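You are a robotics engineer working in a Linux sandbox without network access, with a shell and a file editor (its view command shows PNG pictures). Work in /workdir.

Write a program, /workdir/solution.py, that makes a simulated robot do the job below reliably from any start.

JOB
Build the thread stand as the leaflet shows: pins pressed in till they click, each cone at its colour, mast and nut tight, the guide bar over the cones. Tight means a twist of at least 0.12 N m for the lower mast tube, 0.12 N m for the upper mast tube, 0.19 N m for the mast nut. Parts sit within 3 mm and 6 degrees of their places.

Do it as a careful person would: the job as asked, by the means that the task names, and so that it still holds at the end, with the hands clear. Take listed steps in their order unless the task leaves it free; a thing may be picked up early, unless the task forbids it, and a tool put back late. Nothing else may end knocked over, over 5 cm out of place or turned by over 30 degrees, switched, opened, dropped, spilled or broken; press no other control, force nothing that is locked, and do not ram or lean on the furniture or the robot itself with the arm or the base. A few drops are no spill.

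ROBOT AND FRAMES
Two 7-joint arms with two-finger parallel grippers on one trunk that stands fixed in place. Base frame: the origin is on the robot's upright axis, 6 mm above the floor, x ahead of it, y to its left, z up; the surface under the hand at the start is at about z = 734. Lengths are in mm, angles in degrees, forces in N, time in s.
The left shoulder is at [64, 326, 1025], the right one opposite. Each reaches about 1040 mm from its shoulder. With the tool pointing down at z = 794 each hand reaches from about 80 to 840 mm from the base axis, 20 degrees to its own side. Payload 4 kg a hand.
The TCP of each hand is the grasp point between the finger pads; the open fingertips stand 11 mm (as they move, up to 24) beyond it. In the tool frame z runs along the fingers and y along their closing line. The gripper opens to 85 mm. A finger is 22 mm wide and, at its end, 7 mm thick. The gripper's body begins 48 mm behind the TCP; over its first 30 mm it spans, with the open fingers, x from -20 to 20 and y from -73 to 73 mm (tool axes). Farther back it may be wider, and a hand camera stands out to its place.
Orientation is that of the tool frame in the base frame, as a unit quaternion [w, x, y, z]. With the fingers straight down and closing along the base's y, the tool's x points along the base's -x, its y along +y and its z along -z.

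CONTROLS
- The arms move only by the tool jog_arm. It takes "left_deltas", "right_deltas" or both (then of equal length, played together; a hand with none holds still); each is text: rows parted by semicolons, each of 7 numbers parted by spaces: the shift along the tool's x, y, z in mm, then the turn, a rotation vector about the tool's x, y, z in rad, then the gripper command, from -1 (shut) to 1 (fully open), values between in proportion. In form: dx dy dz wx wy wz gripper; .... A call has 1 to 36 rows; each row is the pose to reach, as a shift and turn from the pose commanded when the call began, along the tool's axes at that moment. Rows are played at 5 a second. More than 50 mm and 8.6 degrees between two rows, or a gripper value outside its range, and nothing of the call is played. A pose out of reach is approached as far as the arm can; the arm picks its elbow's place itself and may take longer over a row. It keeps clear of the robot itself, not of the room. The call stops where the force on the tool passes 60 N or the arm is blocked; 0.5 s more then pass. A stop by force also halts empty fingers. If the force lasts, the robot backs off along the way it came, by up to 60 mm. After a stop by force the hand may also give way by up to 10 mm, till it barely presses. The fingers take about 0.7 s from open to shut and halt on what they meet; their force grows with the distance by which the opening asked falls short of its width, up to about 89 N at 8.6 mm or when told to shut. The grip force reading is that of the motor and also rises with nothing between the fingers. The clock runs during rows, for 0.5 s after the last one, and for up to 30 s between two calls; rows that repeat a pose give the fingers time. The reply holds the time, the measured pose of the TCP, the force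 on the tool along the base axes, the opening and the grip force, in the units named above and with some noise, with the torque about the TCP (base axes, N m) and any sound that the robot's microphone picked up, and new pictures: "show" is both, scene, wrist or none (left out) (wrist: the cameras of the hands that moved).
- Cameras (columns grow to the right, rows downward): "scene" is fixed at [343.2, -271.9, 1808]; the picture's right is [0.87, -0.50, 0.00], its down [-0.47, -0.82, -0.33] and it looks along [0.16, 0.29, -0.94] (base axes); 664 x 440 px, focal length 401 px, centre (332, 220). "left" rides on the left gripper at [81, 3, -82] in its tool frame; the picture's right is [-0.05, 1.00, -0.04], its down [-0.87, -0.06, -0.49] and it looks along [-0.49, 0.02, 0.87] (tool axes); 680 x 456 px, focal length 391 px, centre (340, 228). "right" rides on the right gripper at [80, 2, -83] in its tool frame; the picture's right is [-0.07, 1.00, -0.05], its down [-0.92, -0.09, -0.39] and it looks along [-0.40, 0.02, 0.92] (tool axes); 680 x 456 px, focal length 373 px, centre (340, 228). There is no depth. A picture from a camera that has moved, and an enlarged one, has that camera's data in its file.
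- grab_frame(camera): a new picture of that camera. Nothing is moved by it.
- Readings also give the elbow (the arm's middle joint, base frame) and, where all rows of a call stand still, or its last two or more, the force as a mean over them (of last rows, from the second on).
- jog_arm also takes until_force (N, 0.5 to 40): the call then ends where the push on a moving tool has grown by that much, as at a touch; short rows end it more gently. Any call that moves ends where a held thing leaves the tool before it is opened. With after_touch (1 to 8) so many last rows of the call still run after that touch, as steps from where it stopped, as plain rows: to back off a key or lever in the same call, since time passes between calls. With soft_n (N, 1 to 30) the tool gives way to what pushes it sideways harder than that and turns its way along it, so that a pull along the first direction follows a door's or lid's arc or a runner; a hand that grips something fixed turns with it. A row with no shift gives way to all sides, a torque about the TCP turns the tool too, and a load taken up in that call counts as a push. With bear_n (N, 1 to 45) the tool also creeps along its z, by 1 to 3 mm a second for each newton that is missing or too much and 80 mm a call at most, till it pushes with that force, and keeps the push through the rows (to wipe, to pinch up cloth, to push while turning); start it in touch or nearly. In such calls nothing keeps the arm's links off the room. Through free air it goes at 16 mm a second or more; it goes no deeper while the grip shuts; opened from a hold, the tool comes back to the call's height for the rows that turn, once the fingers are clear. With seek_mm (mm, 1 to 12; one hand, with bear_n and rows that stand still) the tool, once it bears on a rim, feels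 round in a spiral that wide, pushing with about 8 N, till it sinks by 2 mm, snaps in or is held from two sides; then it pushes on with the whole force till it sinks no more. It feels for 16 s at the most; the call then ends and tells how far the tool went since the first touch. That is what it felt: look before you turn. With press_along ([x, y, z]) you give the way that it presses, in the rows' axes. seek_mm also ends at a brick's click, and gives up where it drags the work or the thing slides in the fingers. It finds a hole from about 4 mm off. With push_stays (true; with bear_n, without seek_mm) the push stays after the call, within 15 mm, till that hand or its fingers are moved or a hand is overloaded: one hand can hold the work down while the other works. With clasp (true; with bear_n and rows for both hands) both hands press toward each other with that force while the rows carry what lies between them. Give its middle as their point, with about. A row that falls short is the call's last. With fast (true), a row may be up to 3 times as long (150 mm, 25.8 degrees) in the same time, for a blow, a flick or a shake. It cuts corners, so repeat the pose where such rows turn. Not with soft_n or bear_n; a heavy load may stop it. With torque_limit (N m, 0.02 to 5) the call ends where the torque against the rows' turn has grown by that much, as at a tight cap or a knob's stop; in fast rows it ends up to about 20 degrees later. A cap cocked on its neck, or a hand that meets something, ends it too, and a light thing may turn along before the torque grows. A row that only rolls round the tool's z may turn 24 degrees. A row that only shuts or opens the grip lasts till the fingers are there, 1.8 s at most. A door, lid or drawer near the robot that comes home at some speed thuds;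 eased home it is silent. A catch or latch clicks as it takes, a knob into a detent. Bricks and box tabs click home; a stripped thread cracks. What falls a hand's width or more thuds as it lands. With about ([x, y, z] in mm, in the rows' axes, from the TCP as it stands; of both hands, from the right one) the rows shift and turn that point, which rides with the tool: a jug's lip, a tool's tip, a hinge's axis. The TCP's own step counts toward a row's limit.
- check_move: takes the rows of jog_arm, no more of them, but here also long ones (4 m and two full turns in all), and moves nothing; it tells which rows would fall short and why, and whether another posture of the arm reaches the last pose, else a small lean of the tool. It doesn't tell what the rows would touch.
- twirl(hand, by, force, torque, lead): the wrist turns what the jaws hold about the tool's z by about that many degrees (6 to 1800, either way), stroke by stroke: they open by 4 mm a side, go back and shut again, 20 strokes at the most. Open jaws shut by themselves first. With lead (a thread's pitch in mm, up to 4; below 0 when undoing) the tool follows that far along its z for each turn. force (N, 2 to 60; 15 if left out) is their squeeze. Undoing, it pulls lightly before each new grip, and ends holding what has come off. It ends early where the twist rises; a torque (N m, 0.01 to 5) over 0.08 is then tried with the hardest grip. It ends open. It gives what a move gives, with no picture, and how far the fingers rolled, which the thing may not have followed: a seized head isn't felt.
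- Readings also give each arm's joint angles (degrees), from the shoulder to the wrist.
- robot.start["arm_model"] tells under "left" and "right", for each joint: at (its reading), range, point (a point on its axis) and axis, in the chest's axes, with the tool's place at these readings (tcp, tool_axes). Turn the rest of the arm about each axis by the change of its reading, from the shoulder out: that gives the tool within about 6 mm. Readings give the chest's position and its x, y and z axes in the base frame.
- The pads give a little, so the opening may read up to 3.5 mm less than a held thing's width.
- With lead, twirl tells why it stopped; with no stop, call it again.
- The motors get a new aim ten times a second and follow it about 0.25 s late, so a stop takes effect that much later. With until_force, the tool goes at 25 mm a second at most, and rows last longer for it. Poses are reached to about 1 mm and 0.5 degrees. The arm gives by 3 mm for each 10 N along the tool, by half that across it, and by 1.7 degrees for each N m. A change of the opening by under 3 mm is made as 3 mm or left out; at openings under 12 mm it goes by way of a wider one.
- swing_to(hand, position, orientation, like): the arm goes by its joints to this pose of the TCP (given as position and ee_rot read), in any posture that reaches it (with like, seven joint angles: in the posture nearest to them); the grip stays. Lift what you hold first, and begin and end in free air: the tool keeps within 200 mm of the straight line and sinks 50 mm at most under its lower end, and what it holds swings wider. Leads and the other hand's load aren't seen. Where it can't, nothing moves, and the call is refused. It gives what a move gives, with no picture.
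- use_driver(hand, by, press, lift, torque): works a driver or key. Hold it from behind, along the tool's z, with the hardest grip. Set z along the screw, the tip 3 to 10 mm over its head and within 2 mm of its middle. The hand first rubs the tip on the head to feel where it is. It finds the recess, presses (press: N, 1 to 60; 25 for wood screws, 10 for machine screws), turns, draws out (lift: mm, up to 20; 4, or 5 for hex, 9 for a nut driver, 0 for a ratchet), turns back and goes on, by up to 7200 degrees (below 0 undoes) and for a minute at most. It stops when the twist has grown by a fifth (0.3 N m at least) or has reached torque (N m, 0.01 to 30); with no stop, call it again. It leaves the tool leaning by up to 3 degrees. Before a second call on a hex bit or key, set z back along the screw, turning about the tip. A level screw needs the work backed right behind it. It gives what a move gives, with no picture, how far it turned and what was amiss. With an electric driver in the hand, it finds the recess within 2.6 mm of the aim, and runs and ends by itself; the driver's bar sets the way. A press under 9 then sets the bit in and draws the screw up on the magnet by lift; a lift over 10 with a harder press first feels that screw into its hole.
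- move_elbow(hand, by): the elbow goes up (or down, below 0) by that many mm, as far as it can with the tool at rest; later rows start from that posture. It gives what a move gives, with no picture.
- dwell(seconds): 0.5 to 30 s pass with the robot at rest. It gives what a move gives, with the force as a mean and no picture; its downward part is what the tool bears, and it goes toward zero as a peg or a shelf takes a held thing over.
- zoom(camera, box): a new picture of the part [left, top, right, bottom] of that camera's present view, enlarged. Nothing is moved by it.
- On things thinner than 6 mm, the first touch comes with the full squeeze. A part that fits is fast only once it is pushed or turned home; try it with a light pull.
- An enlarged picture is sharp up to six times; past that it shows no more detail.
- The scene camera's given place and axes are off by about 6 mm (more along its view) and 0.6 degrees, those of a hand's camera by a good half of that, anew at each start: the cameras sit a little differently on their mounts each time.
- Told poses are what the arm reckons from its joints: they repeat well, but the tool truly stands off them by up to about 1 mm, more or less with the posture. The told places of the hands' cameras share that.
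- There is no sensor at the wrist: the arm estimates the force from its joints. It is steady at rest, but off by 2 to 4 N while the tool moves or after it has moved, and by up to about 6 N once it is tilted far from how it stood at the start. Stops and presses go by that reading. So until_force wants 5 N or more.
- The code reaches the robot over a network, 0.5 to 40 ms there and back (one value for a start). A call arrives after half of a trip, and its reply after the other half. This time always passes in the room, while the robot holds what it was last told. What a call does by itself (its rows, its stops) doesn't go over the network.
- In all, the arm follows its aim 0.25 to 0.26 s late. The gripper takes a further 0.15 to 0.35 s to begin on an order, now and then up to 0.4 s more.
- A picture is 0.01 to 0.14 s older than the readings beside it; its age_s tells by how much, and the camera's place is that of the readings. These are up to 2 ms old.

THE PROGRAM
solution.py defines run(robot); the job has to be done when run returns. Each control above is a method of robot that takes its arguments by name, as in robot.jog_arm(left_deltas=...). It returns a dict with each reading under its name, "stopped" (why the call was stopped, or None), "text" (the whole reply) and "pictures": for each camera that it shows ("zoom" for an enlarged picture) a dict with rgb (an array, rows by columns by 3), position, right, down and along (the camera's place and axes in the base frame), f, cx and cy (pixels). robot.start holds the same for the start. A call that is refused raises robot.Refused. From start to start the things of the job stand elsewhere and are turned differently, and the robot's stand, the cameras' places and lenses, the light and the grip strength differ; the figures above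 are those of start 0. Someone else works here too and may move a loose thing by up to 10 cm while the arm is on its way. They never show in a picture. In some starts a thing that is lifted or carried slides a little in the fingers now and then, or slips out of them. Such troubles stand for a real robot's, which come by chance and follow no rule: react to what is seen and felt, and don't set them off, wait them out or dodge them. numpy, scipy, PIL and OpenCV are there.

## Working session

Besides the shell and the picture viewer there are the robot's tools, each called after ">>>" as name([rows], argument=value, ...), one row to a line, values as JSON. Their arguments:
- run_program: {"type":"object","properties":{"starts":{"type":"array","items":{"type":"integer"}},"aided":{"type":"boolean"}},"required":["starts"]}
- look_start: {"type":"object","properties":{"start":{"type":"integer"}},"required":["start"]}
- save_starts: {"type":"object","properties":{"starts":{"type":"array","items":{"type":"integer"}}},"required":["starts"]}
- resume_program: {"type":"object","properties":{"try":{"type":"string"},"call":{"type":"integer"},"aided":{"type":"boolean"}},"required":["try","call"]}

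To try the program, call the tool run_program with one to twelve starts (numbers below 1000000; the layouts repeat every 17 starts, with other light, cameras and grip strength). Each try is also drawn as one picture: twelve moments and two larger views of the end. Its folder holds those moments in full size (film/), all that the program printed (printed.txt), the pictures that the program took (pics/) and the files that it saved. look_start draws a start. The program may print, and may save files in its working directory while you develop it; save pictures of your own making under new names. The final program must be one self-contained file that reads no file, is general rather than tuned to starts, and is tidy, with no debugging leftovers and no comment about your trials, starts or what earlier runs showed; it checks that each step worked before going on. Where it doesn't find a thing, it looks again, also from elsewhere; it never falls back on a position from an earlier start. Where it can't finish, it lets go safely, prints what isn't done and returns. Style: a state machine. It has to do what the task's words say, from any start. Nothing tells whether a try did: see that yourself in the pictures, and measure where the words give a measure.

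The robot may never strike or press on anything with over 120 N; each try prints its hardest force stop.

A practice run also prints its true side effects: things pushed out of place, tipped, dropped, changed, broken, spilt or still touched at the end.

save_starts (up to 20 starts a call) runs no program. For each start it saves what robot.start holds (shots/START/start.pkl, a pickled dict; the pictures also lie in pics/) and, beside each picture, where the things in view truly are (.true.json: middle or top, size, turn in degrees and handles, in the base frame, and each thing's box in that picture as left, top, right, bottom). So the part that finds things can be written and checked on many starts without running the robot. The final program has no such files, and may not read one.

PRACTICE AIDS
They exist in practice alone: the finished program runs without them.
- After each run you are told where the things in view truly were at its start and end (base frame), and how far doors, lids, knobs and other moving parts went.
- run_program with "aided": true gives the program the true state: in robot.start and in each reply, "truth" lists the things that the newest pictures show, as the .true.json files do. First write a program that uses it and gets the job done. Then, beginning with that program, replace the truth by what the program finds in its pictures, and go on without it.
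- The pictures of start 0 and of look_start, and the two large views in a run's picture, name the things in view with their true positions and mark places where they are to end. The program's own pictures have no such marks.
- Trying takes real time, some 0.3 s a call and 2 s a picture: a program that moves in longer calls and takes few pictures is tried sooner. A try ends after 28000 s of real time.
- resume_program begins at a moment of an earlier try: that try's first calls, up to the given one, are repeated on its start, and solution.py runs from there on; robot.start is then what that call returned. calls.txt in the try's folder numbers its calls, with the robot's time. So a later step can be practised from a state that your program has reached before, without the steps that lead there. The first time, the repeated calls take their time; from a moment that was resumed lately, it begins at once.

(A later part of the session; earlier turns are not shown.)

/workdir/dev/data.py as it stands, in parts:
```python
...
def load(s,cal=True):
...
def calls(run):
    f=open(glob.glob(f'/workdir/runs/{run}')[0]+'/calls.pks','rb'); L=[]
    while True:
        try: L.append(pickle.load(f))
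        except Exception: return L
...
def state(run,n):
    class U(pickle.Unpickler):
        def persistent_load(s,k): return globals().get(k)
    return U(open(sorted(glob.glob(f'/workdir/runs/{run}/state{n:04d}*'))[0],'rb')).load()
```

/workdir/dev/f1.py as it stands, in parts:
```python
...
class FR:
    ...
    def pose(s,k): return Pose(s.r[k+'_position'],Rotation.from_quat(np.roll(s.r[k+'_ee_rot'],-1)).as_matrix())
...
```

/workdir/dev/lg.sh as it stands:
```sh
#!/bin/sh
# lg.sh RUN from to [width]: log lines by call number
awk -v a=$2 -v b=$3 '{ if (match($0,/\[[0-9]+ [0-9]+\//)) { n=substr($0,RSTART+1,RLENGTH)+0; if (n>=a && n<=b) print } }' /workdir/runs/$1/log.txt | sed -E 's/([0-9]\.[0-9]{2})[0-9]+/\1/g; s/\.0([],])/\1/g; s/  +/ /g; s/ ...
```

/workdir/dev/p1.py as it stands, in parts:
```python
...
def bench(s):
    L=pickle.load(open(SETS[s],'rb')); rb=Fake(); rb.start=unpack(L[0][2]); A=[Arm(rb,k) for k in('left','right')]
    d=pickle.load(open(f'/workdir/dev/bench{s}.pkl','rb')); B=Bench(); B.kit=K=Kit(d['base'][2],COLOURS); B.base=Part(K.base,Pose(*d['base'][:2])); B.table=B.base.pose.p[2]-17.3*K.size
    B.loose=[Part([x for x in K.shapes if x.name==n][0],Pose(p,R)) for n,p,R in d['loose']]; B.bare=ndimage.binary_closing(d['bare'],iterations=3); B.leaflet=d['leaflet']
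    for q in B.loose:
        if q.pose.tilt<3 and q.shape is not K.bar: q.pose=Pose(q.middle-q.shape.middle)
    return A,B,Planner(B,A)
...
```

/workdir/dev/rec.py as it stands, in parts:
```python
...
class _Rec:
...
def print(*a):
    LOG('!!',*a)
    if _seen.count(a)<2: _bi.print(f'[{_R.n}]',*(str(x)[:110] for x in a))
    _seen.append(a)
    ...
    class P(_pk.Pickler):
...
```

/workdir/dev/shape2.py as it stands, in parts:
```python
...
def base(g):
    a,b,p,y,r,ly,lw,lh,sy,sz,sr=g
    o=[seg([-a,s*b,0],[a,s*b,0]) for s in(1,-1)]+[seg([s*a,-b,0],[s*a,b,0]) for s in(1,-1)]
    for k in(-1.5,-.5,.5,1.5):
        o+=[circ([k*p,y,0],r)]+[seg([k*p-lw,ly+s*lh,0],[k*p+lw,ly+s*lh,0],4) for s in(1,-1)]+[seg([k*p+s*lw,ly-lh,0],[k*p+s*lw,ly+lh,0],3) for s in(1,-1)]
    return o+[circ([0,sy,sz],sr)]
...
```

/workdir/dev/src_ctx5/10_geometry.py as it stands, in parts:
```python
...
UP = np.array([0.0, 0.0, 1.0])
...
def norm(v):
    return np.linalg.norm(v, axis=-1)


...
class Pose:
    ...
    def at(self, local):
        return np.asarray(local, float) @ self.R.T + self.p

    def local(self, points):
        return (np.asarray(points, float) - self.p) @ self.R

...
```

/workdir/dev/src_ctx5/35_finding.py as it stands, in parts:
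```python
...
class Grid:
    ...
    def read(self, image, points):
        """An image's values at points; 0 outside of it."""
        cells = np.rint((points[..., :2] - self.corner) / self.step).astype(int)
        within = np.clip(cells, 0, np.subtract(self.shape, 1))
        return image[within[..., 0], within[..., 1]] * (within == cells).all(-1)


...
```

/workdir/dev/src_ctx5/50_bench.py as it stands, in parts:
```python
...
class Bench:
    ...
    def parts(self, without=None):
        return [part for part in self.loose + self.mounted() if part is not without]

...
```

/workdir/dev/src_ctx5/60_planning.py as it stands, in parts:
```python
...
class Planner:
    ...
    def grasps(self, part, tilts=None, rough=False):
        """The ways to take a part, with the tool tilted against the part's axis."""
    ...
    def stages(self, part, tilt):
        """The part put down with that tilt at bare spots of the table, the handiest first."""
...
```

```bash
cd /workdir && cat > dev/lt.sh <<'E'
#!/bin/sh
# terse log
/workdir/dev/lg.sh $1 $2 $3 3000 | grep -v -E " support | base [01]| place | stands |seen 0\.[4-9]| down | height " | sed -E 's/(search \[[^]]*\] [0-9]).*TRUTH/\1 TRUTH/; s/(size [0-9.]+ table [0-9.]+).*/\1/; s/>(choose|approach|take|carry|align|insert|fasten|release|verify|recover|search) //g' | cut -c1-${4:-170}
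E
chmod +x dev/lt.sh; dev/lt.sh 022_start130 440 600 | head -50; echo; dev/lt.sh 022_start140 170 300 | head -30
```

```text
#441 width 7.10 7.28 [-0.5 0.3 38.7]
>press #442 press 22 1 39 None [-0.3 0.5 4.2] [-2.2, -6.1, 21.9]
#443 press 34 1 39 snap [ 0.5 0.7 -2.3] [-1.8, -5.6, 34.5]
#449 VERIFY pin 0.65 [-0.1 -0.1 0. ] 0.32 0.05 True
#449 PLAN lower mast tube right 1.48 [ 684.2 -145.1 832.8] lean 18.00 urg 0 None
#454 width 12.00 12.06 [-23.7 0.3 89.1]
#456 !! Setback: the right arm INJECTED DROP of the lower mast tube
#472 lies lower mast tube [([550, 239, 744], 93, 0.29), ([546, 238, 737], 86, 0.21), ([719, 261, 783], 2, 0.17)]
#472 search [647.5 84.3] 4 TRUTH []
#472 PLAN lower mast tube right 5.00 [516.5 224.5 764.1] lean 33.01 urg 0 None
#480 width 12.00 12.06 [64.7 -0.1 60.4]
#484 held 0.56 [-0.9 1.1 1.6] 2.00 off [-1.7 2.6 27.7] 12.00
#487 held 0.55 [-0.1 0.2 -0.2] 0.88 off [-0.5 0.4 28.7] 12.00
#493 VERIFY lower mast tube 0.60 [-0.5 1.6 5.3] 0.21 -90.16 False
#493 PLAN lower mast tube left 0.83 [651.6 87.1 844.9] lean 0.21 urg 2 None
#500 width 12.00 12.06 [-0.6 -0.8 89.8]
>screw #501 twirl 0.24 980.00 6 None [651.4 85.6 841.5]
#502 twirl 0.24 710.00 5 None [651.6 85.6 840.3]
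#503 twirl 0.24 720.00 5 None [653.4 86.6 839.3]
#504 twirl 0.24 720.00 5 None [653.5 86.6 839. ]
#505 twirl 0.24 730.00 5 None [652.2 85.3 838.7]
#506 twirl 0.24 720.00 5 None [651.8 85.7 837.7]
#510 VERIFY lower mast tube 0.57 [-0.1 -0.1 -0. ] 0.11 -89.71 False
#510 PLAN lower mast tube left 0.58 [651.7 86.1 839.6] lean 0.11 urg 2 None
#516 width 12.00 12.06 [ 0.7 0.6 89.1]
>screw #517 twirl 0.24 850.00 5 None [653.4 86.1 839.1]
#518 twirl 0.24 730.00 5 None [654. 86.2 839.5]
#519 twirl 0.24 720.00 5 None [651.6 85.9 839.9]
#520 twirl 0.24 720.00 5 None [652.7 86.4 840.5]
#521 twirl 0.24 720.00 5 None [651.6 85.5 840.3]
#522 twirl 0.24 720.00 5 None [653.8 86.6 840.5]
#526 VERIFY lower mast tube 0.54 [-0.1 -0. -0. ] 0.16 -89.48 False
#526 PLAN lower mast tube left 0.58 [651.8 86.1 839.6] lean 0.16 urg 2 None
#531 width 12.00 12.06 [ 0.2 0.1 89.8]
>screw #532 twirl 0.24 760.00 5 None [650.5 86.5 840.9]
#533 twirl 0.24 720.00 5 None [652.6 87.1 841.2]
#534 twirl 0.24 720.00 5 None [654.3 86.5 841.8]
#535 twirl 0.24 720.00 5 None [653.1 87. 841.6]
#536 twirl 0.24 720.00 5 None [651.5 86.5 840.7]
#537 twirl 0.24 720.00 5 None [652.6 86.4 840.6]
#541 VERIFY lower mast tube 0.54 [-0.2 0. -0. ] 0.10 -89.38 False
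#541 PLAN lower mast tube left 0.60 [652. 86.3 839.6] lean 0.10 urg 2 None
#546 width 12.00 12.06 [-0.6 -0.1 89.9]
>screw #547 twirl 0.24 770.00 5 None [654.5 86.8 839.2]
#548 twirl 0.24 720.00 5 None [652.5 86.9 839.3]
#549 twirl 0.24 720.00 5 None [651.5 86.5 838.9]
#550 twirl 0.24 720.00 5 None [651. 86.6 839.7]
#551 twirl 0.24 720.00 5 None [652.6 87.1 839.6]
#552 twirl 0.24 720.00 5 None [654.2 86.7 839.5]
#556 VERIFY lower mast tube 0.54 [-0.1 -0. -0.1] 0.10 -89.28 False

#174 VERIFY pin 0.57 [-0. 0.1 0.1] 0.22 0.03 True
#174 PLAN lower mast tube right 0.39 [ 543.4 -245.9 838. ] lean 0.00 urg 0 None
#181 width 12.00 12.22 [-0.5 0.5 90.2]
#183 !! Setback: the right arm INJECTED DROP of the lower mast tube
#197 lies lower mast tube [([449, -92, 757], 92, 0.28), ([445, -90, 758], 78, 0.22), ([685, -128, 802], 2, 0.19)]
#197 search [ 501. -126.1] 4 TRUTH [('lower mast', [543, -245, 800], 0), ('lower mast', [448, -91, 765], 93)]
#197 !! Setback: no hand can take the lower mast tube to its place
#213 search [448.6 -91.8] 4 TRUTH [('lower mast', [448, -91, 765], 93)]
#213 !! Setback: no hand can take the lower mast tube to its place
#225 search [448.5 -92.6] 4 TRUTH [('lower mast', [448, -91, 765], 93)]
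#225 !! Setback: no hand can take the lower mast tube to its place
#237 search [448.2 -92.7] 4 TRUTH [('lower mast', [448, -91, 765], 93)]
#237 !! Setback: no hand can take the lower mast tube to its place
#249 search [448.4 -92.9] 4 TRUTH [('lower mast', [448, -91, 765], 93)]
#249 !! Setback: no hand can take the lower mast tube to its place
#261 search [448.3 -92.9] 4 TRUTH [('lower mast', [448, -91, 765], 93)]
#261 !! Setback: no hand can take the lower mast tube to its place
#273 search [448.5 -93.1] 4 TRUTH [('lower mast', [448, -91, 765], 93)]
#273 !! Setback: no hand can take the lower mast tube to its place
#285 search [448.8 -93. ] 4 TRUTH [('lower mast', [448, -91, 765], 93)]
#287 !! Not done: lower mast tube, cone holder, cone holder, cone holder, cone holder, red cone, yellow cone, green cone, blue cone, upper mast tube, guide bar, mast nut.
```

```bash
cd /workdir && cat > /tmp/tw.py <<'E'
exec(open('/workdir/dev/data.py').read())
for run in sorted(glob.glob('/workdir/runs/02[0-2]*')):
    L=calls(run.split('/')[-1]); k=0
    for i,(n,kw,r,t) in enumerate(L):
        if n=='twirl' and k<14:
            k+=1; h=kw['hand']; print(run[-12:],i,h[0],kw['force'],round(kw['torque'],2),r.get('fingers rolled'),r.get('strokes'),r[h+'_moment'],r[h+'_width'],r[h+'_grip_force'],round(r['time_s']),str(r['stopped'])[:70])
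L=calls('022_start130'); print(L[505][2]['text'][:1500]); print(L[500][2]['left_grip_force'])
E
timeout 300 python3 /tmp/tw.py
```

```text
/020_start21 200 r 30 0.22 870.0 6 [-0.23, -0.01, -0.02] 18.9 0.1 339 None
/020_start21 201 r 30 0.22 406.0 5 [-0.2, 0.08, -0.15] 18.5 0.0 390 the twist at the wrist rose to the torque asked for
/020_start24 172 l 30 0.22 970.0 6 [0.15, -0.1, -0.12] 18.4 0.1 302 None
/020_start24 173 l 30 0.22 277.0 4 [-0.07, -0.17, -0.19] 18.4 0.2 341 the twist at the wrist rose to the torque asked for
/020_start24 328 l 30 0.22 960.0 6 [-0.02, -0.08, -0.24] 18.4 0.0 664 None
/020_start24 329 l 30 0.22 277.0 4 [-0.1, -0.17, -0.14] 18.4 0.2 703 the twist at the wrist rose to the torque asked for
/020_start24 456 l 30 0.32 970.0 6 [-0.21, -0.29, -0.14] 38.4 0.2 969 None
/020_start24 457 l 30 0.32 710.0 5 [-0.35, -0.13, -0.06] 38.4 0.1 1031 None
/020_start24 458 l 30 0.32 720.0 5 [-0.1, -0.19, -0.19] 38.0 0.0 1093 None
/020_start24 459 l 30 0.32 226.0 4 [-0.2, -0.52, -0.25] 38.0 0.0 1134 the twist at the wrist rose to the torque asked for
021_start129 220 l 30 0.24 980.0 6 [-0.14, 0.13, 0.0] 18.8 0.1 372 None
021_start129 221 l 30 0.24 430.0 7 [-0.32, -0.17, -0.12] 18.8 0.1 443 None
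021_start129 222 l 30 0.24 124.0 4 [-0.29, 0.22, -0.22] 18.8 0.0 474 it turns too hard, or the strokes slip, at about 0.21 N m
021_start129 232 l 30 0.24 383.0 7 [-0.09, 0.02, -0.16] 18.8 0.0 545 None
021_start129 233 l 30 0.24 380.0 7 [-0.17, 0.02, -0.07] 18.8 0.2 606 None
021_start129 234 l 30 0.24 124.0 4 [-0.31, -0.18, -0.13] 18.8 0.1 638 the twist at the wrist rose to the torque asked for
021_start129 390 l 30 0.24 980.0 7 [-0.36, 0.08, -0.16] 18.8 0.1 976 None
021_start129 391 l 30 0.24 194.0 4 [-0.43, 0.21, -0.21] 18.8 0.0 1018 it turns too hard, or the strokes slip, at about 0.20 N m
021_start129 401 l 30 0.24 147.0 4 [-0.38, 0.19, -0.1] 18.8 0.1 1060 it turns too hard, or the strokes slip, at about 0.20 N m
021_start129 411 l 30 0.24 218.0 4 [-0.69, -0.07, -0.16] 18.8 0.1 1105 it turns too hard, or the strokes slip, at about 0.20 N m
021_start129 421 l 30 0.24 640.0 5 [-0.59, 0.09, -0.12] 18.8 0.1 1175 None
021_start129 422 l 30 0.24 187.0 4 [-0.23, 0.16, -0.19] 18.8 0.0 1218 it turns too hard, or the strokes slip, at about 0.21 N m
021_start129 432 l 30 0.24 174.0 4 [-0.21, 0.07, -0.16] 18.8 0.0 1262 it turns too hard, or the strokes slip, at about 0.20 N m
021_start129 442 l 30 0.24 383.0 7 [-0.3, 0.13, -0.09] 18.8 0.0 1333 None
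021_start135 162 r 30 0.24 870.0 6 [-0.29, 0.32, -0.16] 18.9 0.1 294 None
021_start135 163 r 30 0.24 251.0 4 [-0.3, 0.03, -0.04] 18.9 0.1 332 the twist at the wrist rose to the torque asked for
021_start135 311 r 30 0.24 920.0 6 [-0.16, -0.03, -0.05] 18.9 0.0 648 None
021_start135 312 r 30 0.24 199.0 4 [-0.2, 0.31, -0.03] 18.9 0.0 684 the twist at the wrist rose to the torque asked for
021_start135 355 r 30 0.08 830.0 6 [-0.2, 0.27, -0.05] 39.2 0.0 813 None
021_start135 357 r 30 0.08 720.0 5 [0.14, -0.26, 0.03] 39.2 0.0 874 None
021_start135 359 r 30 0.08 271.0 4 [-0.06, -0.01, 0.09] 39.2 0.1 914 the twist at the wrist rose to the torque asked for
021_start135 372 r 30 0.32 11.0 2 [-0.17, 0.12, 0.07] 38.9 0.0 936 the twist at the wrist rose to the torque asked for
022_start124 474 r 60 0.24 1020.0 6 [-0.33, -0.16, -0.04] 19.4 0.0 726 None
022_start124 475 r 60 0.24 567.0 6 [-0.02, -0.3, 0.03] 19.4 0.0 804 None
022_start124 476 r 60 0.24 24.0 2 [-0.28, -0.08, -0.07] 19.4 0.1 829 the twist at the wrist rose to the torque asked for
022_start130 501 l 60 0.24 980.0 6 [-0.31, -0.14, 0.15] 18.9 0.1 866 None
022_start130 502 l 60 0.24 710.0 5 [0.18, -0.06, 0.07] 18.9 0.1 936 None
022_start130 503 l 60 0.24 720.0 5 [0.04, 0.05, 0.08] 18.9 0.0 1007 None
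022_start130 504 l 60 0.24 720.0 5 [0.05, -0.11, 0.28] 18.9 0.1 1077 None
022_start130 505 l 60 0.24 730.0 5 [0.02, 0.16, 0.22] 18.5 0.1 1151 None
022_start130 506 l 60 0.24 720.0 5 [-0.07, -0.06, 0.14] 18.5 0.0 1224 None
022_start130 517 l 60 0.24 850.0 5 [0.15, 0.21, 0.19] 18.9 0.0 1307 None
022_start130 518 l 60 0.24 730.0 5 [0.07, 0.04, 0.17] 18.5 0.1 1379 None
022_start130 519 l 60 0.24 720.0 5 [-0.33, -0.29, 0.2] 18.5 0.0 1453 None
022_start130 520 l 60 0.24 720.0 5 [0.0, 0.23, 0.26] 18.5 0.1 1525 None
022_start130 521 l 60 0.24 720.0 5 [-0.22, 0.12, 0.29] 18.5 0.1 1599 None
022_start130 522 l 60 0.24 720.0 5 [-0.16, -0.02, 0.15] 18.9 0.1 1670 None
022_start130 532 l 60 0.24 760.0 5 [0.02, -0.02, 0.17] 18.9 0.1 1758 None
022_start130 533 l 60 0.24 720.0 5 [0.13, -0.02, 0.42] 18.9 0.1 1828 None
time_s: 1150.9
left_position: [652.9, 85.2, 838.7]
left_ee_rot: [0.001, 0.203, 0.979, -0.001]
left_wrist_force: [1.1, -0.1, -2.2]
left_mean force: [1.5, -0.05, -1.86]
left_moment: [0.02, 0.16, 0.22]
left_width: 18.5
left_grip_force: 0.1
left_joint angles: [8.2, 61.1, -38.4, 54.5, 34.4, 73.7, 163.5]
left_elbow: [423.7, 285.0, 1232.2]
right_position: [560.7, -267.2, 1089.7]
right_ee_rot: [0.261, -0.544, 0.776, 0.183]
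right_wrist_force: [-2.1, -0.4, 0.3]
right_mean force: [-2.13, -0.33, 0.25]
right_moment: [0.2, -0.14, -0.04]
right_width: 85.3
right_grip_force: 0.1
right_joint angles: [-43.5, 26.8, -45.0, 83.6, -18.4, 66.4, -100.6]
right_elbow: [190.0, -463.2, 1402.0]
chest position: [-0.1, -0.1, 1024.7]
chest axes: [[1.0, 0.0, 0.0], [0.0, 1.0, 0.0], [0.0, 0.0, 1.0]]
fingers rolled: 730.0
strokes: 5
41.1
```

```bash
cd /workdir && dev/lt.sh 022_start124 77 100 ; echo; dev/lt.sh 022_start124 175 330; echo;  dev/lt.sh 022_start124 385 440; echo; dev/lt.sh 022_start124 489 580
```

```text
>begin >survey #77 size 1.01 table 731.68
#77 PLAN pin right 0.69 [ 420.4 -747.2 802.3] lean 0.00 urg 0 None
#82 seen 0.16 0.13 0.32 [-0.3 3.1 -0. ]
#82 !! Setback: the pin is not where it was
#94 lies pin [([552, -711, 763], 94, 0.15), ([453, -565, 791], 0, 0.14), ([468, -698, 780], 1, 0.14)]
#94 search [ 420.4 -747.2] 4 TRUTH [('spool pin', [495, 329, 781], 0)]

#175 !! Setback: the left arm INJECTED DROP of the pin
#191 lies pin [([536, -9, 755], 94, 0.41), ([536, -9, 755], 94, 0.4), ([523, -7, 747], 82, 0.2)]
#191 search [589.3 -16.2] 4 TRUTH []
>survey #237 CHECK right hand would fall short: row 8, 9, 10, 11 (row 8: joint 1 at its end (1 is at the shoulder); short by 43.0 mm and 5.0 degrees; another posture of t
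#238 CHECK right hand would fall short: row 8, 9, 10, 11 (row 8: joint 1 at its end (1 is at the shoulder); short by 43.0 mm and 5.0 degrees; another posture of the arm r
#239 CHECK right hand would fall short: row 8, 9, 10, 11, 12 (row 8: joint 1 at its end (1 is at the shoulder); short by 33.0 mm and 3.0 degrees; another posture of the a
#240 CHECK right hand would fall short: row 8, 9, 10, 11, 12 (row 8: joint 1 at its end (1 is at the shoulder); short by 33.0 mm and 3.0 degrees; another posture of the a
#241 CHECK right hand would fall short: row 8, 9, 10, 11 (row 8: joint 1 at its end (1 is at the shoulder); short by 12.0 mm and 2.0 degrees; another posture of the arm r
#242 CHECK right hand would fall short: row 8, 9, 10, 11 (row 8: joint 1 at its end (1 is at the shoulder); short by 12.0 mm and 2.0 degrees; another posture of the arm r
#255 CHECK right hand would fall short: row 4, 5, 6, 7, 8, 9 (row 4: joint 1 at its end (1 is at the shoulder); short by 25.0 mm and 3.0 degrees; another posture of the a
#256 CHECK right hand would fall short: row 4, 5, 6, 7, 8, 9 (row 4: joint 1 at its end (1 is at the shoulder); short by 25.0 mm and 3.0 degrees; another posture of the a
#257 CHECK right hand would fall short: row 5, 6, 7, 8, 9 (row 5: joint 1 at its end (1 is at the shoulder); short by 23.0 mm and 1.0 degrees; another posture of the arm 
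#258 CHECK right hand would fall short: row 5, 6, 7, 8, 9 (row 5: joint 1 at its end (1 is at the shoulder); short by 23.0 mm and 1.0 degrees; another posture of the arm 
#262 CHECK right hand would fall short: row 15, 16, 17, 18, 19, 20, 21 (row 15: joint 1 at its end (1 is at the shoulder); short by 2.0 mm and 4.0 degrees; another postur
#263 CHECK right hand would fall short: row 15, 16, 17, 18, 19, 20, 21 (row 15: joint 1 at its end (1 is at the shoulder); short by 2.0 mm and 4.0 degrees; another postur
#274 lies pin [([491, 289, 781], 0, 0.46), ([495, 328, 781], 0, 0.42), ([499, 367, 781], 0, 0.39)]
#274 size 1.01 table 731.56
#274 PLAN pin right 7.10 [521.4 -5.6 778.9] lean 35.34 urg 1 None
#277 seen 0.39 0.31 0.36 [ 0.7 -0. 0. ]
#279 width 7.60 7.68 [-32.8 1.9 45.7]
#281 !! Setback: the right arm stopped in row 5 (right hand): the held thing left the tool; the commanded pose is now the measured one
#295 lies pin [([500, -1, 756], 93, 0.39), ([501, -1, 756], 93, 0.39), ([501, -1, 756], 85, 0.24)]
#295 search [521.4 -5.4] 4 TRUTH [('spool pin', [536, -10, 755], 93)]
#295 PLAN pin right 6.26 [486.6 2.1 779.3] lean 34.14 urg 1 None
#301 width 7.60 7.68 [-33.5 -2.3 45. ]
#305 held 0.19 [14.3 0.2 11.2] 20.72 off [-6.8 15.5 34.8] 7.60
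#305 !! Setback: the pin is not seen in the hand
#310 held 0.18 [-14.5 -0. 9.4] 1.64 off [-0.6 0.6 10.3] 7.60
#310 !! Setback: the pin is not seen in the hand
#315 held 0.18 [ 7.3 -0.2 6.8] 11.65 off [-3.7 8.6 30.6] 7.60
#315 !! Setback: the pin is not seen in the hand
>put_down #319 put [ 0.1 -0.3 2.5]

#386 VERIFY pin 0.67 [ 0.1 0.2 -0.1] 0.14 0.02 True
#386 PLAN pin right 6.81 [ 550.1 -117.5 762.1] lean 34.59 urg 0 None
#393 width 7.60 7.68 [-33.1 1.8 45.1]
#399 held 0.19 [-10.3 0.2 -49.8] 65.36 off [-26.7 39.3 43.4] 7.60
#399 !! Setback: the pin is not seen in the hand
#404 held 0.25 [-14.3 0. -41.9] 54.52 off [-23.9 36.3 36.3] 7.60
#404 !! Setback: the pin has turned in the fingers
>put_down #410 put [-3.2 -2.2 9.1]
#424 lies pin [([469, -95, 739], 93, 0.31), ([497, -265, 770], 0, 0.24), ([468, -95, 733], 99, 0.23)]
#424 search [459.3 -95.7] 4 TRUTH []
#424 PLAN pin right 4.50 [482.7 -94.7 761. ] lean 33.27 urg 0 None
#430 width 7.60 7.68 [-34.3 0.5 43.9]
#434 held 0.32 [ 0.1 -0.1 0.6] 0.43 off [ 0.7 -1.1 27.3] 7.60

#489 !! Setback: the left arm INJECTED DROP of the cone holder
#503 search [521.8 138.7] 4 TRUTH [('cone holde', [440, 331, 756], 0)]
#503 PLAN cone holder left 0.13 [498.6 193.7 770.4] lean 0.00 urg 0 None
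#508 width 25.50 26.06 [-0.6 0.4 30.2]
#512 held 0.81 [-0.5 -0.7 0.9] 0.70 off [-0.5 -0.3 81.9] 25.50
#518 VERIFY cone holder 0.65 [-0.2 0.3 0.4] 0.27 -20.09 True
#518 PLAN cone holder left 0.86 [421.7 277. 772.1] lean 9.00 urg 0 None
#523 width 25.10 26.06 [ 3. 0.5 31.9]
#525 !! Setback: the left arm INJECTED DROP of the cone holder
#542 leans cone holder [([589, -16, 767], 1, 0.68), ([589, -16, 767], 1, 0.67), ([520, 23, 740], 171, 0.26)]
#542 lies cone holder [([521, 23, 762], 108, 0.7), ([589, -16, 767], 1, 0.68), ([589, -16, 767], 1, 0.67)]
#542 search [527.2 -7.5] 4 TRUTH []
#542 PLAN cone holder right 4.76 [522.7 12.4 775.9] lean 15.00 urg 1 rough [ 536.8 -114. 750.5]
#548 width 41.00 41.22 [3.5 7. 8.5]
>put_down #551 put [ 0.9 -0.4 -0.4]
#565 leans cone holder [([590, -16, 767], 1, 0.69), ([591, -14, 740], 170, 0.46), ([523, -121, 740], 12, 0.25)]
#565 search [ 531.5 -114. ] 4 TRUTH [('cone holde', [522, -114, 763], 109), ('cone holde', [522, -121, 744], 108)]
#565 !! Setback: no hand can take the cone holder to its place
#577 search [590.6 -14.1] 4 TRUTH [('cone holde', [522, -121, 744], 108)]
#577 !! Setback: no hand can take the cone holder to its place
```

```bash
cd /workdir
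dev/lt.sh 022_start121 159 420 | grep -v CHECK; cat > /tmp/gf.py <<'E'
exec(open('/workdir/dev/data.py').read())
for run in sorted(glob.glob('/workdir/runs/02[0-2]*')):
    L=calls(run.split('/')[-1]); F={'left':[], 'right':[]}
    for i,(n,kw,r,t) in enumerate(L):
        if not isinstance(r,str) and 'left_width' in r:
            for h in F:
                if r[h+'_grip_force']>20: F[h].append((round(r[h+'_width']),round(r[h+'_grip_force'])))
    A=np.array(F['left']+F['right'])
    if len(A): print(run[-12:],{int(w):int(np.median(A[A[:,0]==w,1])) for w in np.unique(A[:,0]) if (A[:,0]==w).sum()>2})
E
timeout 300 python3 /tmp/gf.py
```

```text
#159 !! Setback: the left arm INJECTED DROP of the pin
#180 lies pin [([691, -128, 762], 93, 0.36), ([686, -110, 790], 1, 0.18), ([737, 28, 785], 2, 0.17)]
#180 search [682.4 -70.7] 4 TRUTH []
#180 PLAN pin right 4.04 [ 687.1 -113.7 784.2] lean 12.36 urg 1 [ 518.8 -115.2 745.7]
#188 width 7.60 7.65 [-26.1 1.5 17.3]
>put_down #195 put [ 0.4 1.3 -0.8]
#218 lies pin [([536, -80, 739], 99, 0.27), ([536, -79, 744], 95, 0.26), ([602, -8, 775], 1, 0.2)]
#218 search [530. -92.7] 4 TRUTH []
#218 PLAN pin left 4.46 [555.5 -46.1 757.2] lean 39.15 urg 0 None
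#226 !! Setback: the pin has no room for the fingers beside it
#249 lies pin [([536, -79, 745], 95, 0.24), ([696, -168, 752], 89, 0.21), ([604, -11, 775], 2, 0.18)]
#249 search [535.7 -79.8] 4 TRUTH [('spool pin', [537, -80, 744], 93)]
#331 leans red cone [([450, -564, 789], 1, 0.41), ([662, -814, 778], 21, 0.28), ([468, -829, 786], 19, 0.23)]
#331 lies red cone [([450, -564, 789], 1, 0.41), ([662, -814, 778], 21, 0.28), ([468, -829, 786], 19, 0.23)]
#331 lies pin [([537, -79, 743], 94, 0.29), ([663, -505, 777], 1, 0.25), ([661, -494, 777], 1, 0.18)]
#331 size 1.01 table 737.65
#405 leans red cone [([855, -846, 786], 20, 0.41), ([875, -834, 787], 20, 0.39), ([885, -831, 788], 19, 0.29)]
#405 lies red cone [([857, -852, 783], 20, 0.42), ([855, -846, 786], 20, 0.41), ([875, -834, 787], 20, 0.39)]
#405 lies pin [([820, -820, 776], 0, 0.34), ([804, -772, 796], 0, 0.31), ([536, -79, 744], 95, 0.27)]
#405 size 1.01 table 737.95
#405 PLAN pin right 4.14 [ 811.9 -813.4 806.6] lean 45.00 urg 0 None
#409 seen 0.08 0.02 0.34 [-0.8 -1.8 0. ]
#409 !! Setback: the pin is not where it was
/020_start21 {7: 75, 8: 75, 12: 76, 24: 76, 25: 75}
/020_start23 {7: 78, 8: 78}
/020_start24 {7: 92, 12: 93, 15: 93, 24: 93, 25: 93, 26: 92, 40: 89, 41: 90}
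021_start121 {8: 85}
021_start129 {7: 51, 12: 51, 24: 51, 25: 51, 40: 49, 41: 50}
021_start130 {0: 32, 7: 41}
021_start135 {7: 55, 13: 54, 15: 55, 23: 55, 24: 55, 26: 55, 41: 54, 42: 54}
022_start121 {0: 68, 8: 84}
022_start124 {0: 34, 8: 45, 12: 45, 26: 45, 41: 45}
022_start130 {0: 33, 7: 41, 12: 41}
022_start140 {0: 32, 7: 41, 8: 40}
```

```bash
cd /workdir && python3 - <<'E'
import cv2,numpy as np
ims=[cv2.imread(f'runs/022_start124/show{n:04d}.jpg') for n in (305,399,434)]
cv2.imwrite('v/a.png',cv2.resize(np.vstack(ims),None,fx=.8,fy=.8,interpolation=cv2.INTER_AREA))
E
```

```text
(no output)
```

View /workdir/v/a.png

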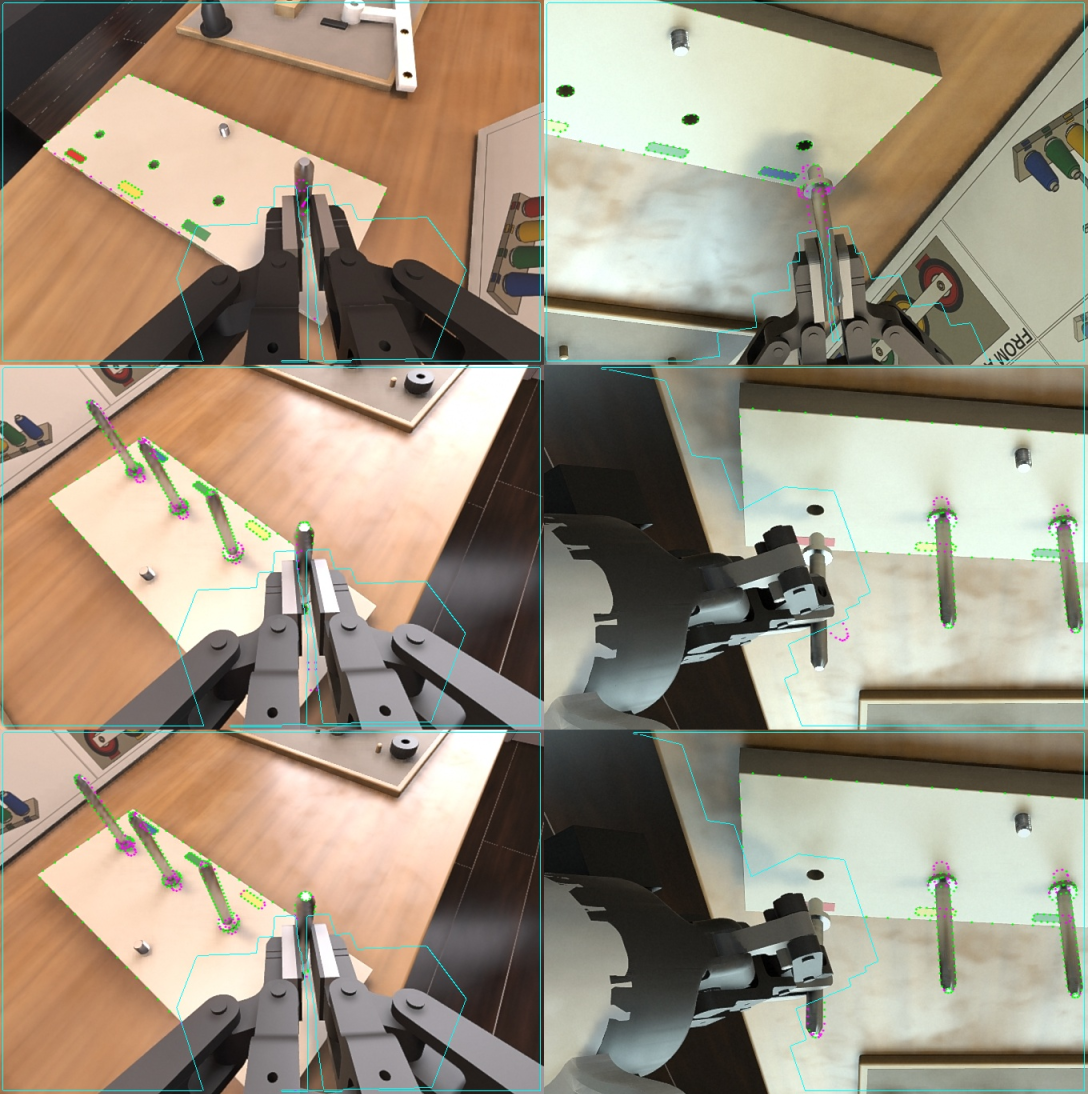

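```bash
cd /workdir && cat dev/mc.py; python3 - <<'E'
import cv2,numpy as np
im=cv2.imread('runs/022_start140/show0213.jpg'); cv2.imwrite('v/a.png',cv2.resize(np.vstack([im[:,:1360],im[:,1360:]]),None,fx=.7,fy=.7,interpolation=cv2.INTER_AREA))
E
cat > /tmp/g.py <<'E'
exec(open('/workdir/dev/data.py').read())
b=state('022_start140',213); B,P=b.bench,b.planner
p=[q for q in B.loose if q.shape is B.kit.lower][0]
print(B.base.pose.local(p.pose.p),B.base.pose.local(p.pose.at(UP*100)),B.base.pose.p,B.table)
for r in (False,True):
    t=time.time(); G=P.grasps(p,rough=r); print(r,len(G),time.time()-t,[(g.arm.side,round(g.cost,1),round(180-g.pose.tilt)) for g in sorted(G,key=lambda g:g.cost)[:5]])
print([s.middle for s in itertools.islice(P.stages(p,93),3)], B.bare.sum()*4/100)
E
timeout 300 python3 /tmp/g.py
```

```text
# Monte Carlo of fallen parts through the planner: mc.py shard seconds [shape words]
exec(open('/workdir/dev/p1.py').read())
rng=np.random.default_rng(int(sys.argv[1])); T0=time.time(); stat=collections.defaultdict(list); names=sys.argv[3:]
S=[s for s in sorted(SETS) if s not in(2,18)]
def case(seed):
    rng=np.random.default_rng(seed); s=S[rng.integers(len(S))]; A,B,P=bench(s)
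    if s in(27,28,31): B.base.pose=B.base.pose.shifted(P.drag()[1])
    K=B.kit; num=rng.choice([2,2,3,4,4,5,5,6,7,8]); c=[x for x in K.steps if x.number==num]; st=c[rng.integers(len(c))]
    if names and not any(st.shape.name.endswith(n) for n in names): return
    for x in K.steps:
        if x is st: break
        x.done=True; B.loose.remove([q for q in B.loose if q.shape is x.shape][0])
    part=[q for q in B.loose if q.shape is st.shape][0]; sh=st.shape; tree=cKDTree(np.vstack([B.leaflet]+[q.skin for q in B.parts(part)]))
    for _ in range(500):
        xy=np.r_[B.seat(st).p[:2]+rng.normal(0,55,2),0]
        tilt=3.7 if sh is K.bar else sh.lying_tilt if sh.slim else rng.choice([0,90,180]) if sh is K.nut else rng.choice([0,sh.lying_tilt,sh.lying_tilt,sh.lying_tilt])
        on=(abs(B.base.pose.local(xy)[:2])<K.base.half).all()
        if sh is K.bar and on: lev=B.base.pose.p[2]+93*K.size
        else: lev=B.base.pose.p[2] if on else B.table+(0 if WORK_AREA.read(B.bare,xy) else 8.7)
        part.pose=sh.rest(tilt,rng.uniform(0,360),lev).shifted(xy)
        if not on and (abs(B.base.pose.local(part.skin)[:,:2])<K.base.half).all(1).any(): continue
        if sh is not K.bar and any(map(part.overlaps,B.parts(part))): continue
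        if cKDTree(B.leaflet[:,:2]).query(part.middle[:2])[0]<10: continue
        if tree.query(part.skin)[0].min()>2 or (sh is K.bar and on): break
    return s,A,B,P,st,part,on
if __name__=='__main__' and 'mc' in sys.argv[0]:
  seed=int(sys.argv[1])
  while time.time()-T0<float(sys.argv[2]):
    seed+=2; c=case(seed)
    if not c: continue
    s,A,B,P,st,part,on=c; t=time.time(); o=f'seed {seed} L{s} {st.shape.name} on={on} loc={B.base.pose.local(part.middle).round()} tilt {part.pose.tilt:.0f} az {wrap(azimuth(part.pose.axis)-azimuth(B.base.pose.R[:,0])):.0f} reach {min(norm((part.middle-a.shoulder)[:2]) for a in A):.0f}:'; ok=False
    for k in range(4):
        gs=P.grasps(part); g=P.transfer(gs,B.seat(st))
        if g: o+=f' seat {g.cost:.1f}'; ok=True; break
        g,stage=P.way_round(part,B.seat(st))
        if not g: o+=f' FAIL grasps={len(gs)}'; break
        o+=f" stage@{stage.tilt:.0f} {g.cost:.1f} {g.rough}"; part.pose=stage
    stat[st.shape.name.split()[-1]].append((ok,k,time.time()-t))
    if not ok: print(o,'%.0fs'%(time.time()-t),flush=True)
  for k,v in stat.items(): v=np.array(v,float); print(k,len(v),'ok %.2f stages %.2f t %.1f max %.0f'%(*v.mean(0),v[:,2].max()))
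[10.8  33.92  4.19] [108.    10.97  -0.86] [513.29 -94.93 756.32] 740.0929517074293
False 0 0.4668080806732178 []
True 0 0.5156886577606201 []
[array([522.  ,  30.  , 748.37]), array([522.  ,  30.  , 748.37]), array([522.  ,  30.  , 748.37])] 3434.96
```

View /workdir/v/a.png

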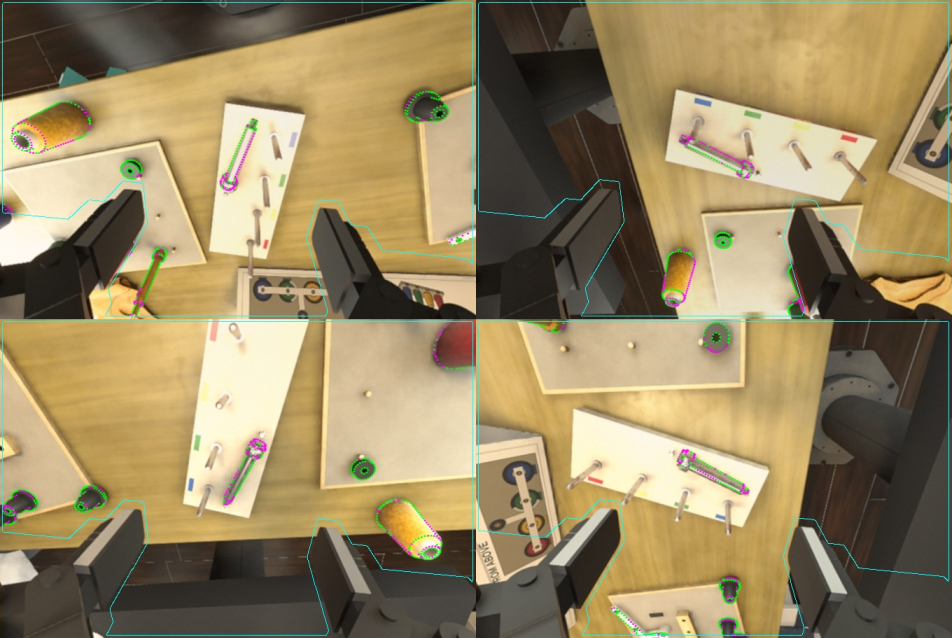

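```bash
cd /workdir && cat > /tmp/j.py <<'E'
exec(open('/workdir/dev/data.py').read())
for run in ('022_start124','022_start121','022_start130','020_start24'):
    L=calls(run); print(run)
    for h in ('left','right'):
        J=np.array([[i,*r[h+'_joint angles'],r[h+'_elbow'][2]] for i,(n,kw,r,t) in enumerate(L) if not isinstance(r,str) and 'left_width' in r and i>6])
        print(' ',h[0],'j3:',' '.join(f'{int(j[0])}:{int(j[3])}' for j in J[::len(J)//16]),'| j1',J[:,1].min(),J[:,1].max(),'j2',J[:,2].min(),'elb',J[:,8].min())
L=calls('022_start124')
for i in (86,191,215,228,233,236,250,254,274): 
    r=[x[2] for x in L[:i+1] if not isinstance(x[2],str) and 'left_width' in x[2]][-1]; print(i,r['right_joint angles'],r['right_position'])
E
timeout 300 python3 /tmp/j.py; grep -c CHECK runs/022*/log.txt; dev/lg.sh 022_start121 330 420 400| grep CHECK | sed -E 's/.*(left|right) hand would.*\(row [0-9]+: ([^;(]*).*/\1 \2/' | sort | uniq -c; python3 dev/calls.py 022_start121 405 412 | cut -c1-200
```

```text
022_start124
  l j3: 8:111 55:-14 104:20 152:-30 190:-41 235:-67 285:-67 321:-67 356:-37 383:-45 414:-65 448:-65 478:-65 514:-77 547:-92 588:-92 639:-92 | j1 -97.7 63.3 j2 4.9 elb 1112.0
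  r j3: 8:54 55:87 104:121 152:3 190:-78 235:-109 285:-136 321:-138 356:-67 383:-67 414:-131 448:-105 478:-105 514:-67 547:-121 588:-92 639:-67 | j1 -175.4 75.4 j2 -91.2 elb 1009.2
022_start121
  l j3: 8:97 40:-59 70:-18 93:-19 114:-19 133:-31 154:-51 175:-65 192:-10 210:-57 229:38 251:47 281:-66 307:-113 333:-20 363:-76 393:-18 | j1 -51.6 72.4 j2 -16.9 elb 1147.0
  r j3: 8:67 40:67 70:-50 93:-5 114:52 133:60 154:60 175:-51 192:-11 210:-20 229:-7 251:-83 281:-56 307:-48 333:-77 363:-45 393:-57 | j1 -68.6 70.5 j2 10.3 elb 1152.0
022_start130
  l j3: 8:107 61:-14 101:-50 135:-34 173:-39 201:-38 237:-28 268:-46 302:-2 334:-2 385:-23 431:-22 460:-22 500:-23 523:-37 550:-38 577:-38 | j1 -54.2 63.7 j2 8.8 elb 1073.9
  r j3: 8:45 61:-22 101:-2 135:-2 173:-2 201:-2 237:-2 268:-4 302:-22 334:-47 385:22 431:-40 460:-27 500:-45 523:-43 550:-42 577:-40 | j1 -55.9 59.4 j2 10.6 elb 1105.1
020_start24
  l j3: 8:48 50:-12 88:-15 110:-16 137:-17 162:-3 189:-1 218:12 246:-3 272:15 301:15 328:-34 350:-19 377:24 406:3 434:3 458:-28 | j1 -40.8 49.9 j2 7.6 elb 1217.0
  r j3: 8:51 50:75 88:28 110:28 137:28 162:12 189:27 218:27 246:31 272:14 301:24 328:45 350:45 377:19 406:33 434:-75 458:-35 | j1 -53.7 58.5 j2 -12.6 elb 1114.0
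86 [-65.8, 42.0, -43.1, 74.9, 26.0, 74.3, 104.0] [452.2, -684.0, 946.4]
191 [11.6, 63.3, -78.5, 56.7, 59.0, 96.0, 93.7] [533.2, 26.7, 946.3]
215 [-84.5, -5.9, -51.4, 112.2, -37.1, 82.3, -67.4] [354.6, -288.4, 1083.8]
228 [-84.5, -5.9, -51.4, 112.2, -37.1, 82.3, -67.4] [354.5, -288.7, 1083.8]
233 [-110.7, -27.6, -88.3, 90.7, -49.4, 76.9, -120.1] [521.2, -176.8, 1113.2]
236 [-156.1, -37.1, -109.9, 66.8, -60.5, 98.5, -88.7] [615.2, -282.6, 1113.8]
250 [-145.7, -48.4, -138.2, 48.4, -31.7, 86.9, 19.3] [649.0, -96.3, 996.5]
254 [-167.6, -43.5, -131.7, 61.7, -32.9, 82.4, 24.8] [645.7, -398.7, 996.9]
274 [-119.5, -47.9, -107.8, 69.9, -46.6, 95.4, 156.8] [494.9, -50.0, 995.2]
runs/022_start121/log.txt:0
runs/022_start124/log.txt:12
runs/022_start130/log.txt:0
runs/022_start140/log.txt:0
405 grab_frame r
407 jog_a r 21 {'fast': False} t615 p 744.6 -650.2 930.5 | j -44 57 -55 68 76 54 -22 | F -3 0 1 | w 18.8  
408 jog_a r 11 {'fast': False} t618 p 811.3 -814.5 866.2 | j -44 73 -49 44 79 40 -46 | F -4 1 2 | w 18.8  
409 zoom r
```

```bash
cd /workdir && cat > dev/fb0.py <<'E'
# collects finder cases (search states with truth) from aided runs into dev/cases/
exec(open('/workdir/dev/data.py').read())
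os.makedirs('/workdir/dev/cases',exist_ok=True)
KEY={'pin':'spool pin','cone holder':'holder','mast nut':'nut','guide bar':'guide bar'}
for pat in sys.argv[1:]:
  for d in sorted(glob.glob('/workdir/runs/'+pat)):
    run=d.split('/')[-1]; L=calls(run); S=sorted((int(f[-30:].split('state')[1][:4]),f) for f in glob.glob(d+'/state*.pkl')); last=[]
    for n,f in S:
        if 'search' not in f: continue
        m=min([k for k,_ in S if k>n]+[len(L)-1]); idx=[i for i in range(n+1,min(m,n+30)+1) if L[i][0]=='grab_frame'][:4]
        if len(idx)<3: continue
        b=state(run,n)
        if not b.step: continue
        sh=b.step.shape; key=KEY.get(sh.name,sh.name.split()[0]+(' th' if b.step.number==5 else ' mast'))
        T={tuple(x['centre']):x for i in idx for x in L[i][2].get('truth') or [] if key in x['name'] and 'board' not in x['name'] and norm(np.subtract(x['centre'],b.spot)[:2])<190}
        T=[x for x in T.values() if x['tilt']>25 or all(norm(p.middle-x['centre'])>(30 if sh is b.bench.kit.bar else 8) for p in b.bench.parts())]
        T=[x for x in T if sum(y==x['centre'] for y in last)<2]
        if not T: continue
        x=min(T,key=lambda x:norm(np.subtract(x['centre'],b.spot)[:2])); last.append(x['centre'])
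        sub=[(a,kw,r if i in idx or isinstance(r,str) else {**r,'pictures':{}},t) for i,(a,kw,r,t) in enumerate(L) if n-8<=i<=idx[-1] and (i in idx or a not in('grab_frame','zoom'))]
        pickle.dump((run,n,sub,x),open(f'/workdir/dev/cases/{run[:3]}_{run[9:]}_{n:04d}.pkl','wb')); print(run,n,x['name'],x['centre'],x['tilt'])
E
timeout 500 python3 dev/fb0.py '021*' '022*'; python3 -c "
import pickle,glob; print(pickle.load(open(sorted(glob.glob('/workdir/dev/cases/*'))[-1],'rb'))[3])"
```

```text
021_start130 158 spool pin [701.0, 41.0, 754.0] 93
022_start121 88 spool pin [622.0, -197.0, 762.0] 93
022_start121 161 spool pin [690.0, -128.0, 762.0] 93
022_start121 197 spool pin [537.0, -80.0, 744.0] 93
022_start121 226 spool pin [537.0, -80.0, 744.0] 93
022_start124 177 spool pin [536.0, -8.0, 755.0] 93
022_start124 283 spool pin [501.0, 0.0, 755.0] 93
022_start124 321 spool pin [536.0, -115.0, 737.0] 93
022_start124 412 spool pin [468.0, -94.0, 737.0] 93
022_start124 450 lower mast tube [498.0, -274.0, 794.0] 0
022_start124 491 cone holder [499.0, 194.0, 756.0] 0
022_start124 527 cone holder [521.0, 24.0, 762.0] 108
022_start124 553 cone holder [522.0, -121.0, 744.0] 108
022_start124 565 cone holder [522.0, -121.0, 744.0] 108
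022_start130 127 spool pin [742.0, 63.0, 755.0] 93
022_start130 149 spool pin [601.0, 174.0, 738.0] 93
022_start130 201 spool pin [667.0, -74.0, 738.0] 93
022_start130 288 spool pin [670.0, -61.0, 738.0] 93
022_start130 311 spool pin [538.0, -64.0, 738.0] 93
022_start130 335 spool pin [555.0, -146.0, 738.0] 93
022_start130 458 lower mast tube [550.0, 237.0, 741.0] 93
022_start140 106 spool pin [574.0, -125.0, 762.0] 93
022_start140 185 lower mast tube [448.0, -91.0, 765.0] 93
022_start140 197 lower mast tube [448.0, -91.0, 765.0] 93
{'name': 'lower mast tube', 'centre': [448.0, -91.0, 765.0], 'size': [22.0, 22.0, 103.0], 'yaw': 57.0, 'tilt': 93, 'foot_top_z': [750.0, 781.0]}
```

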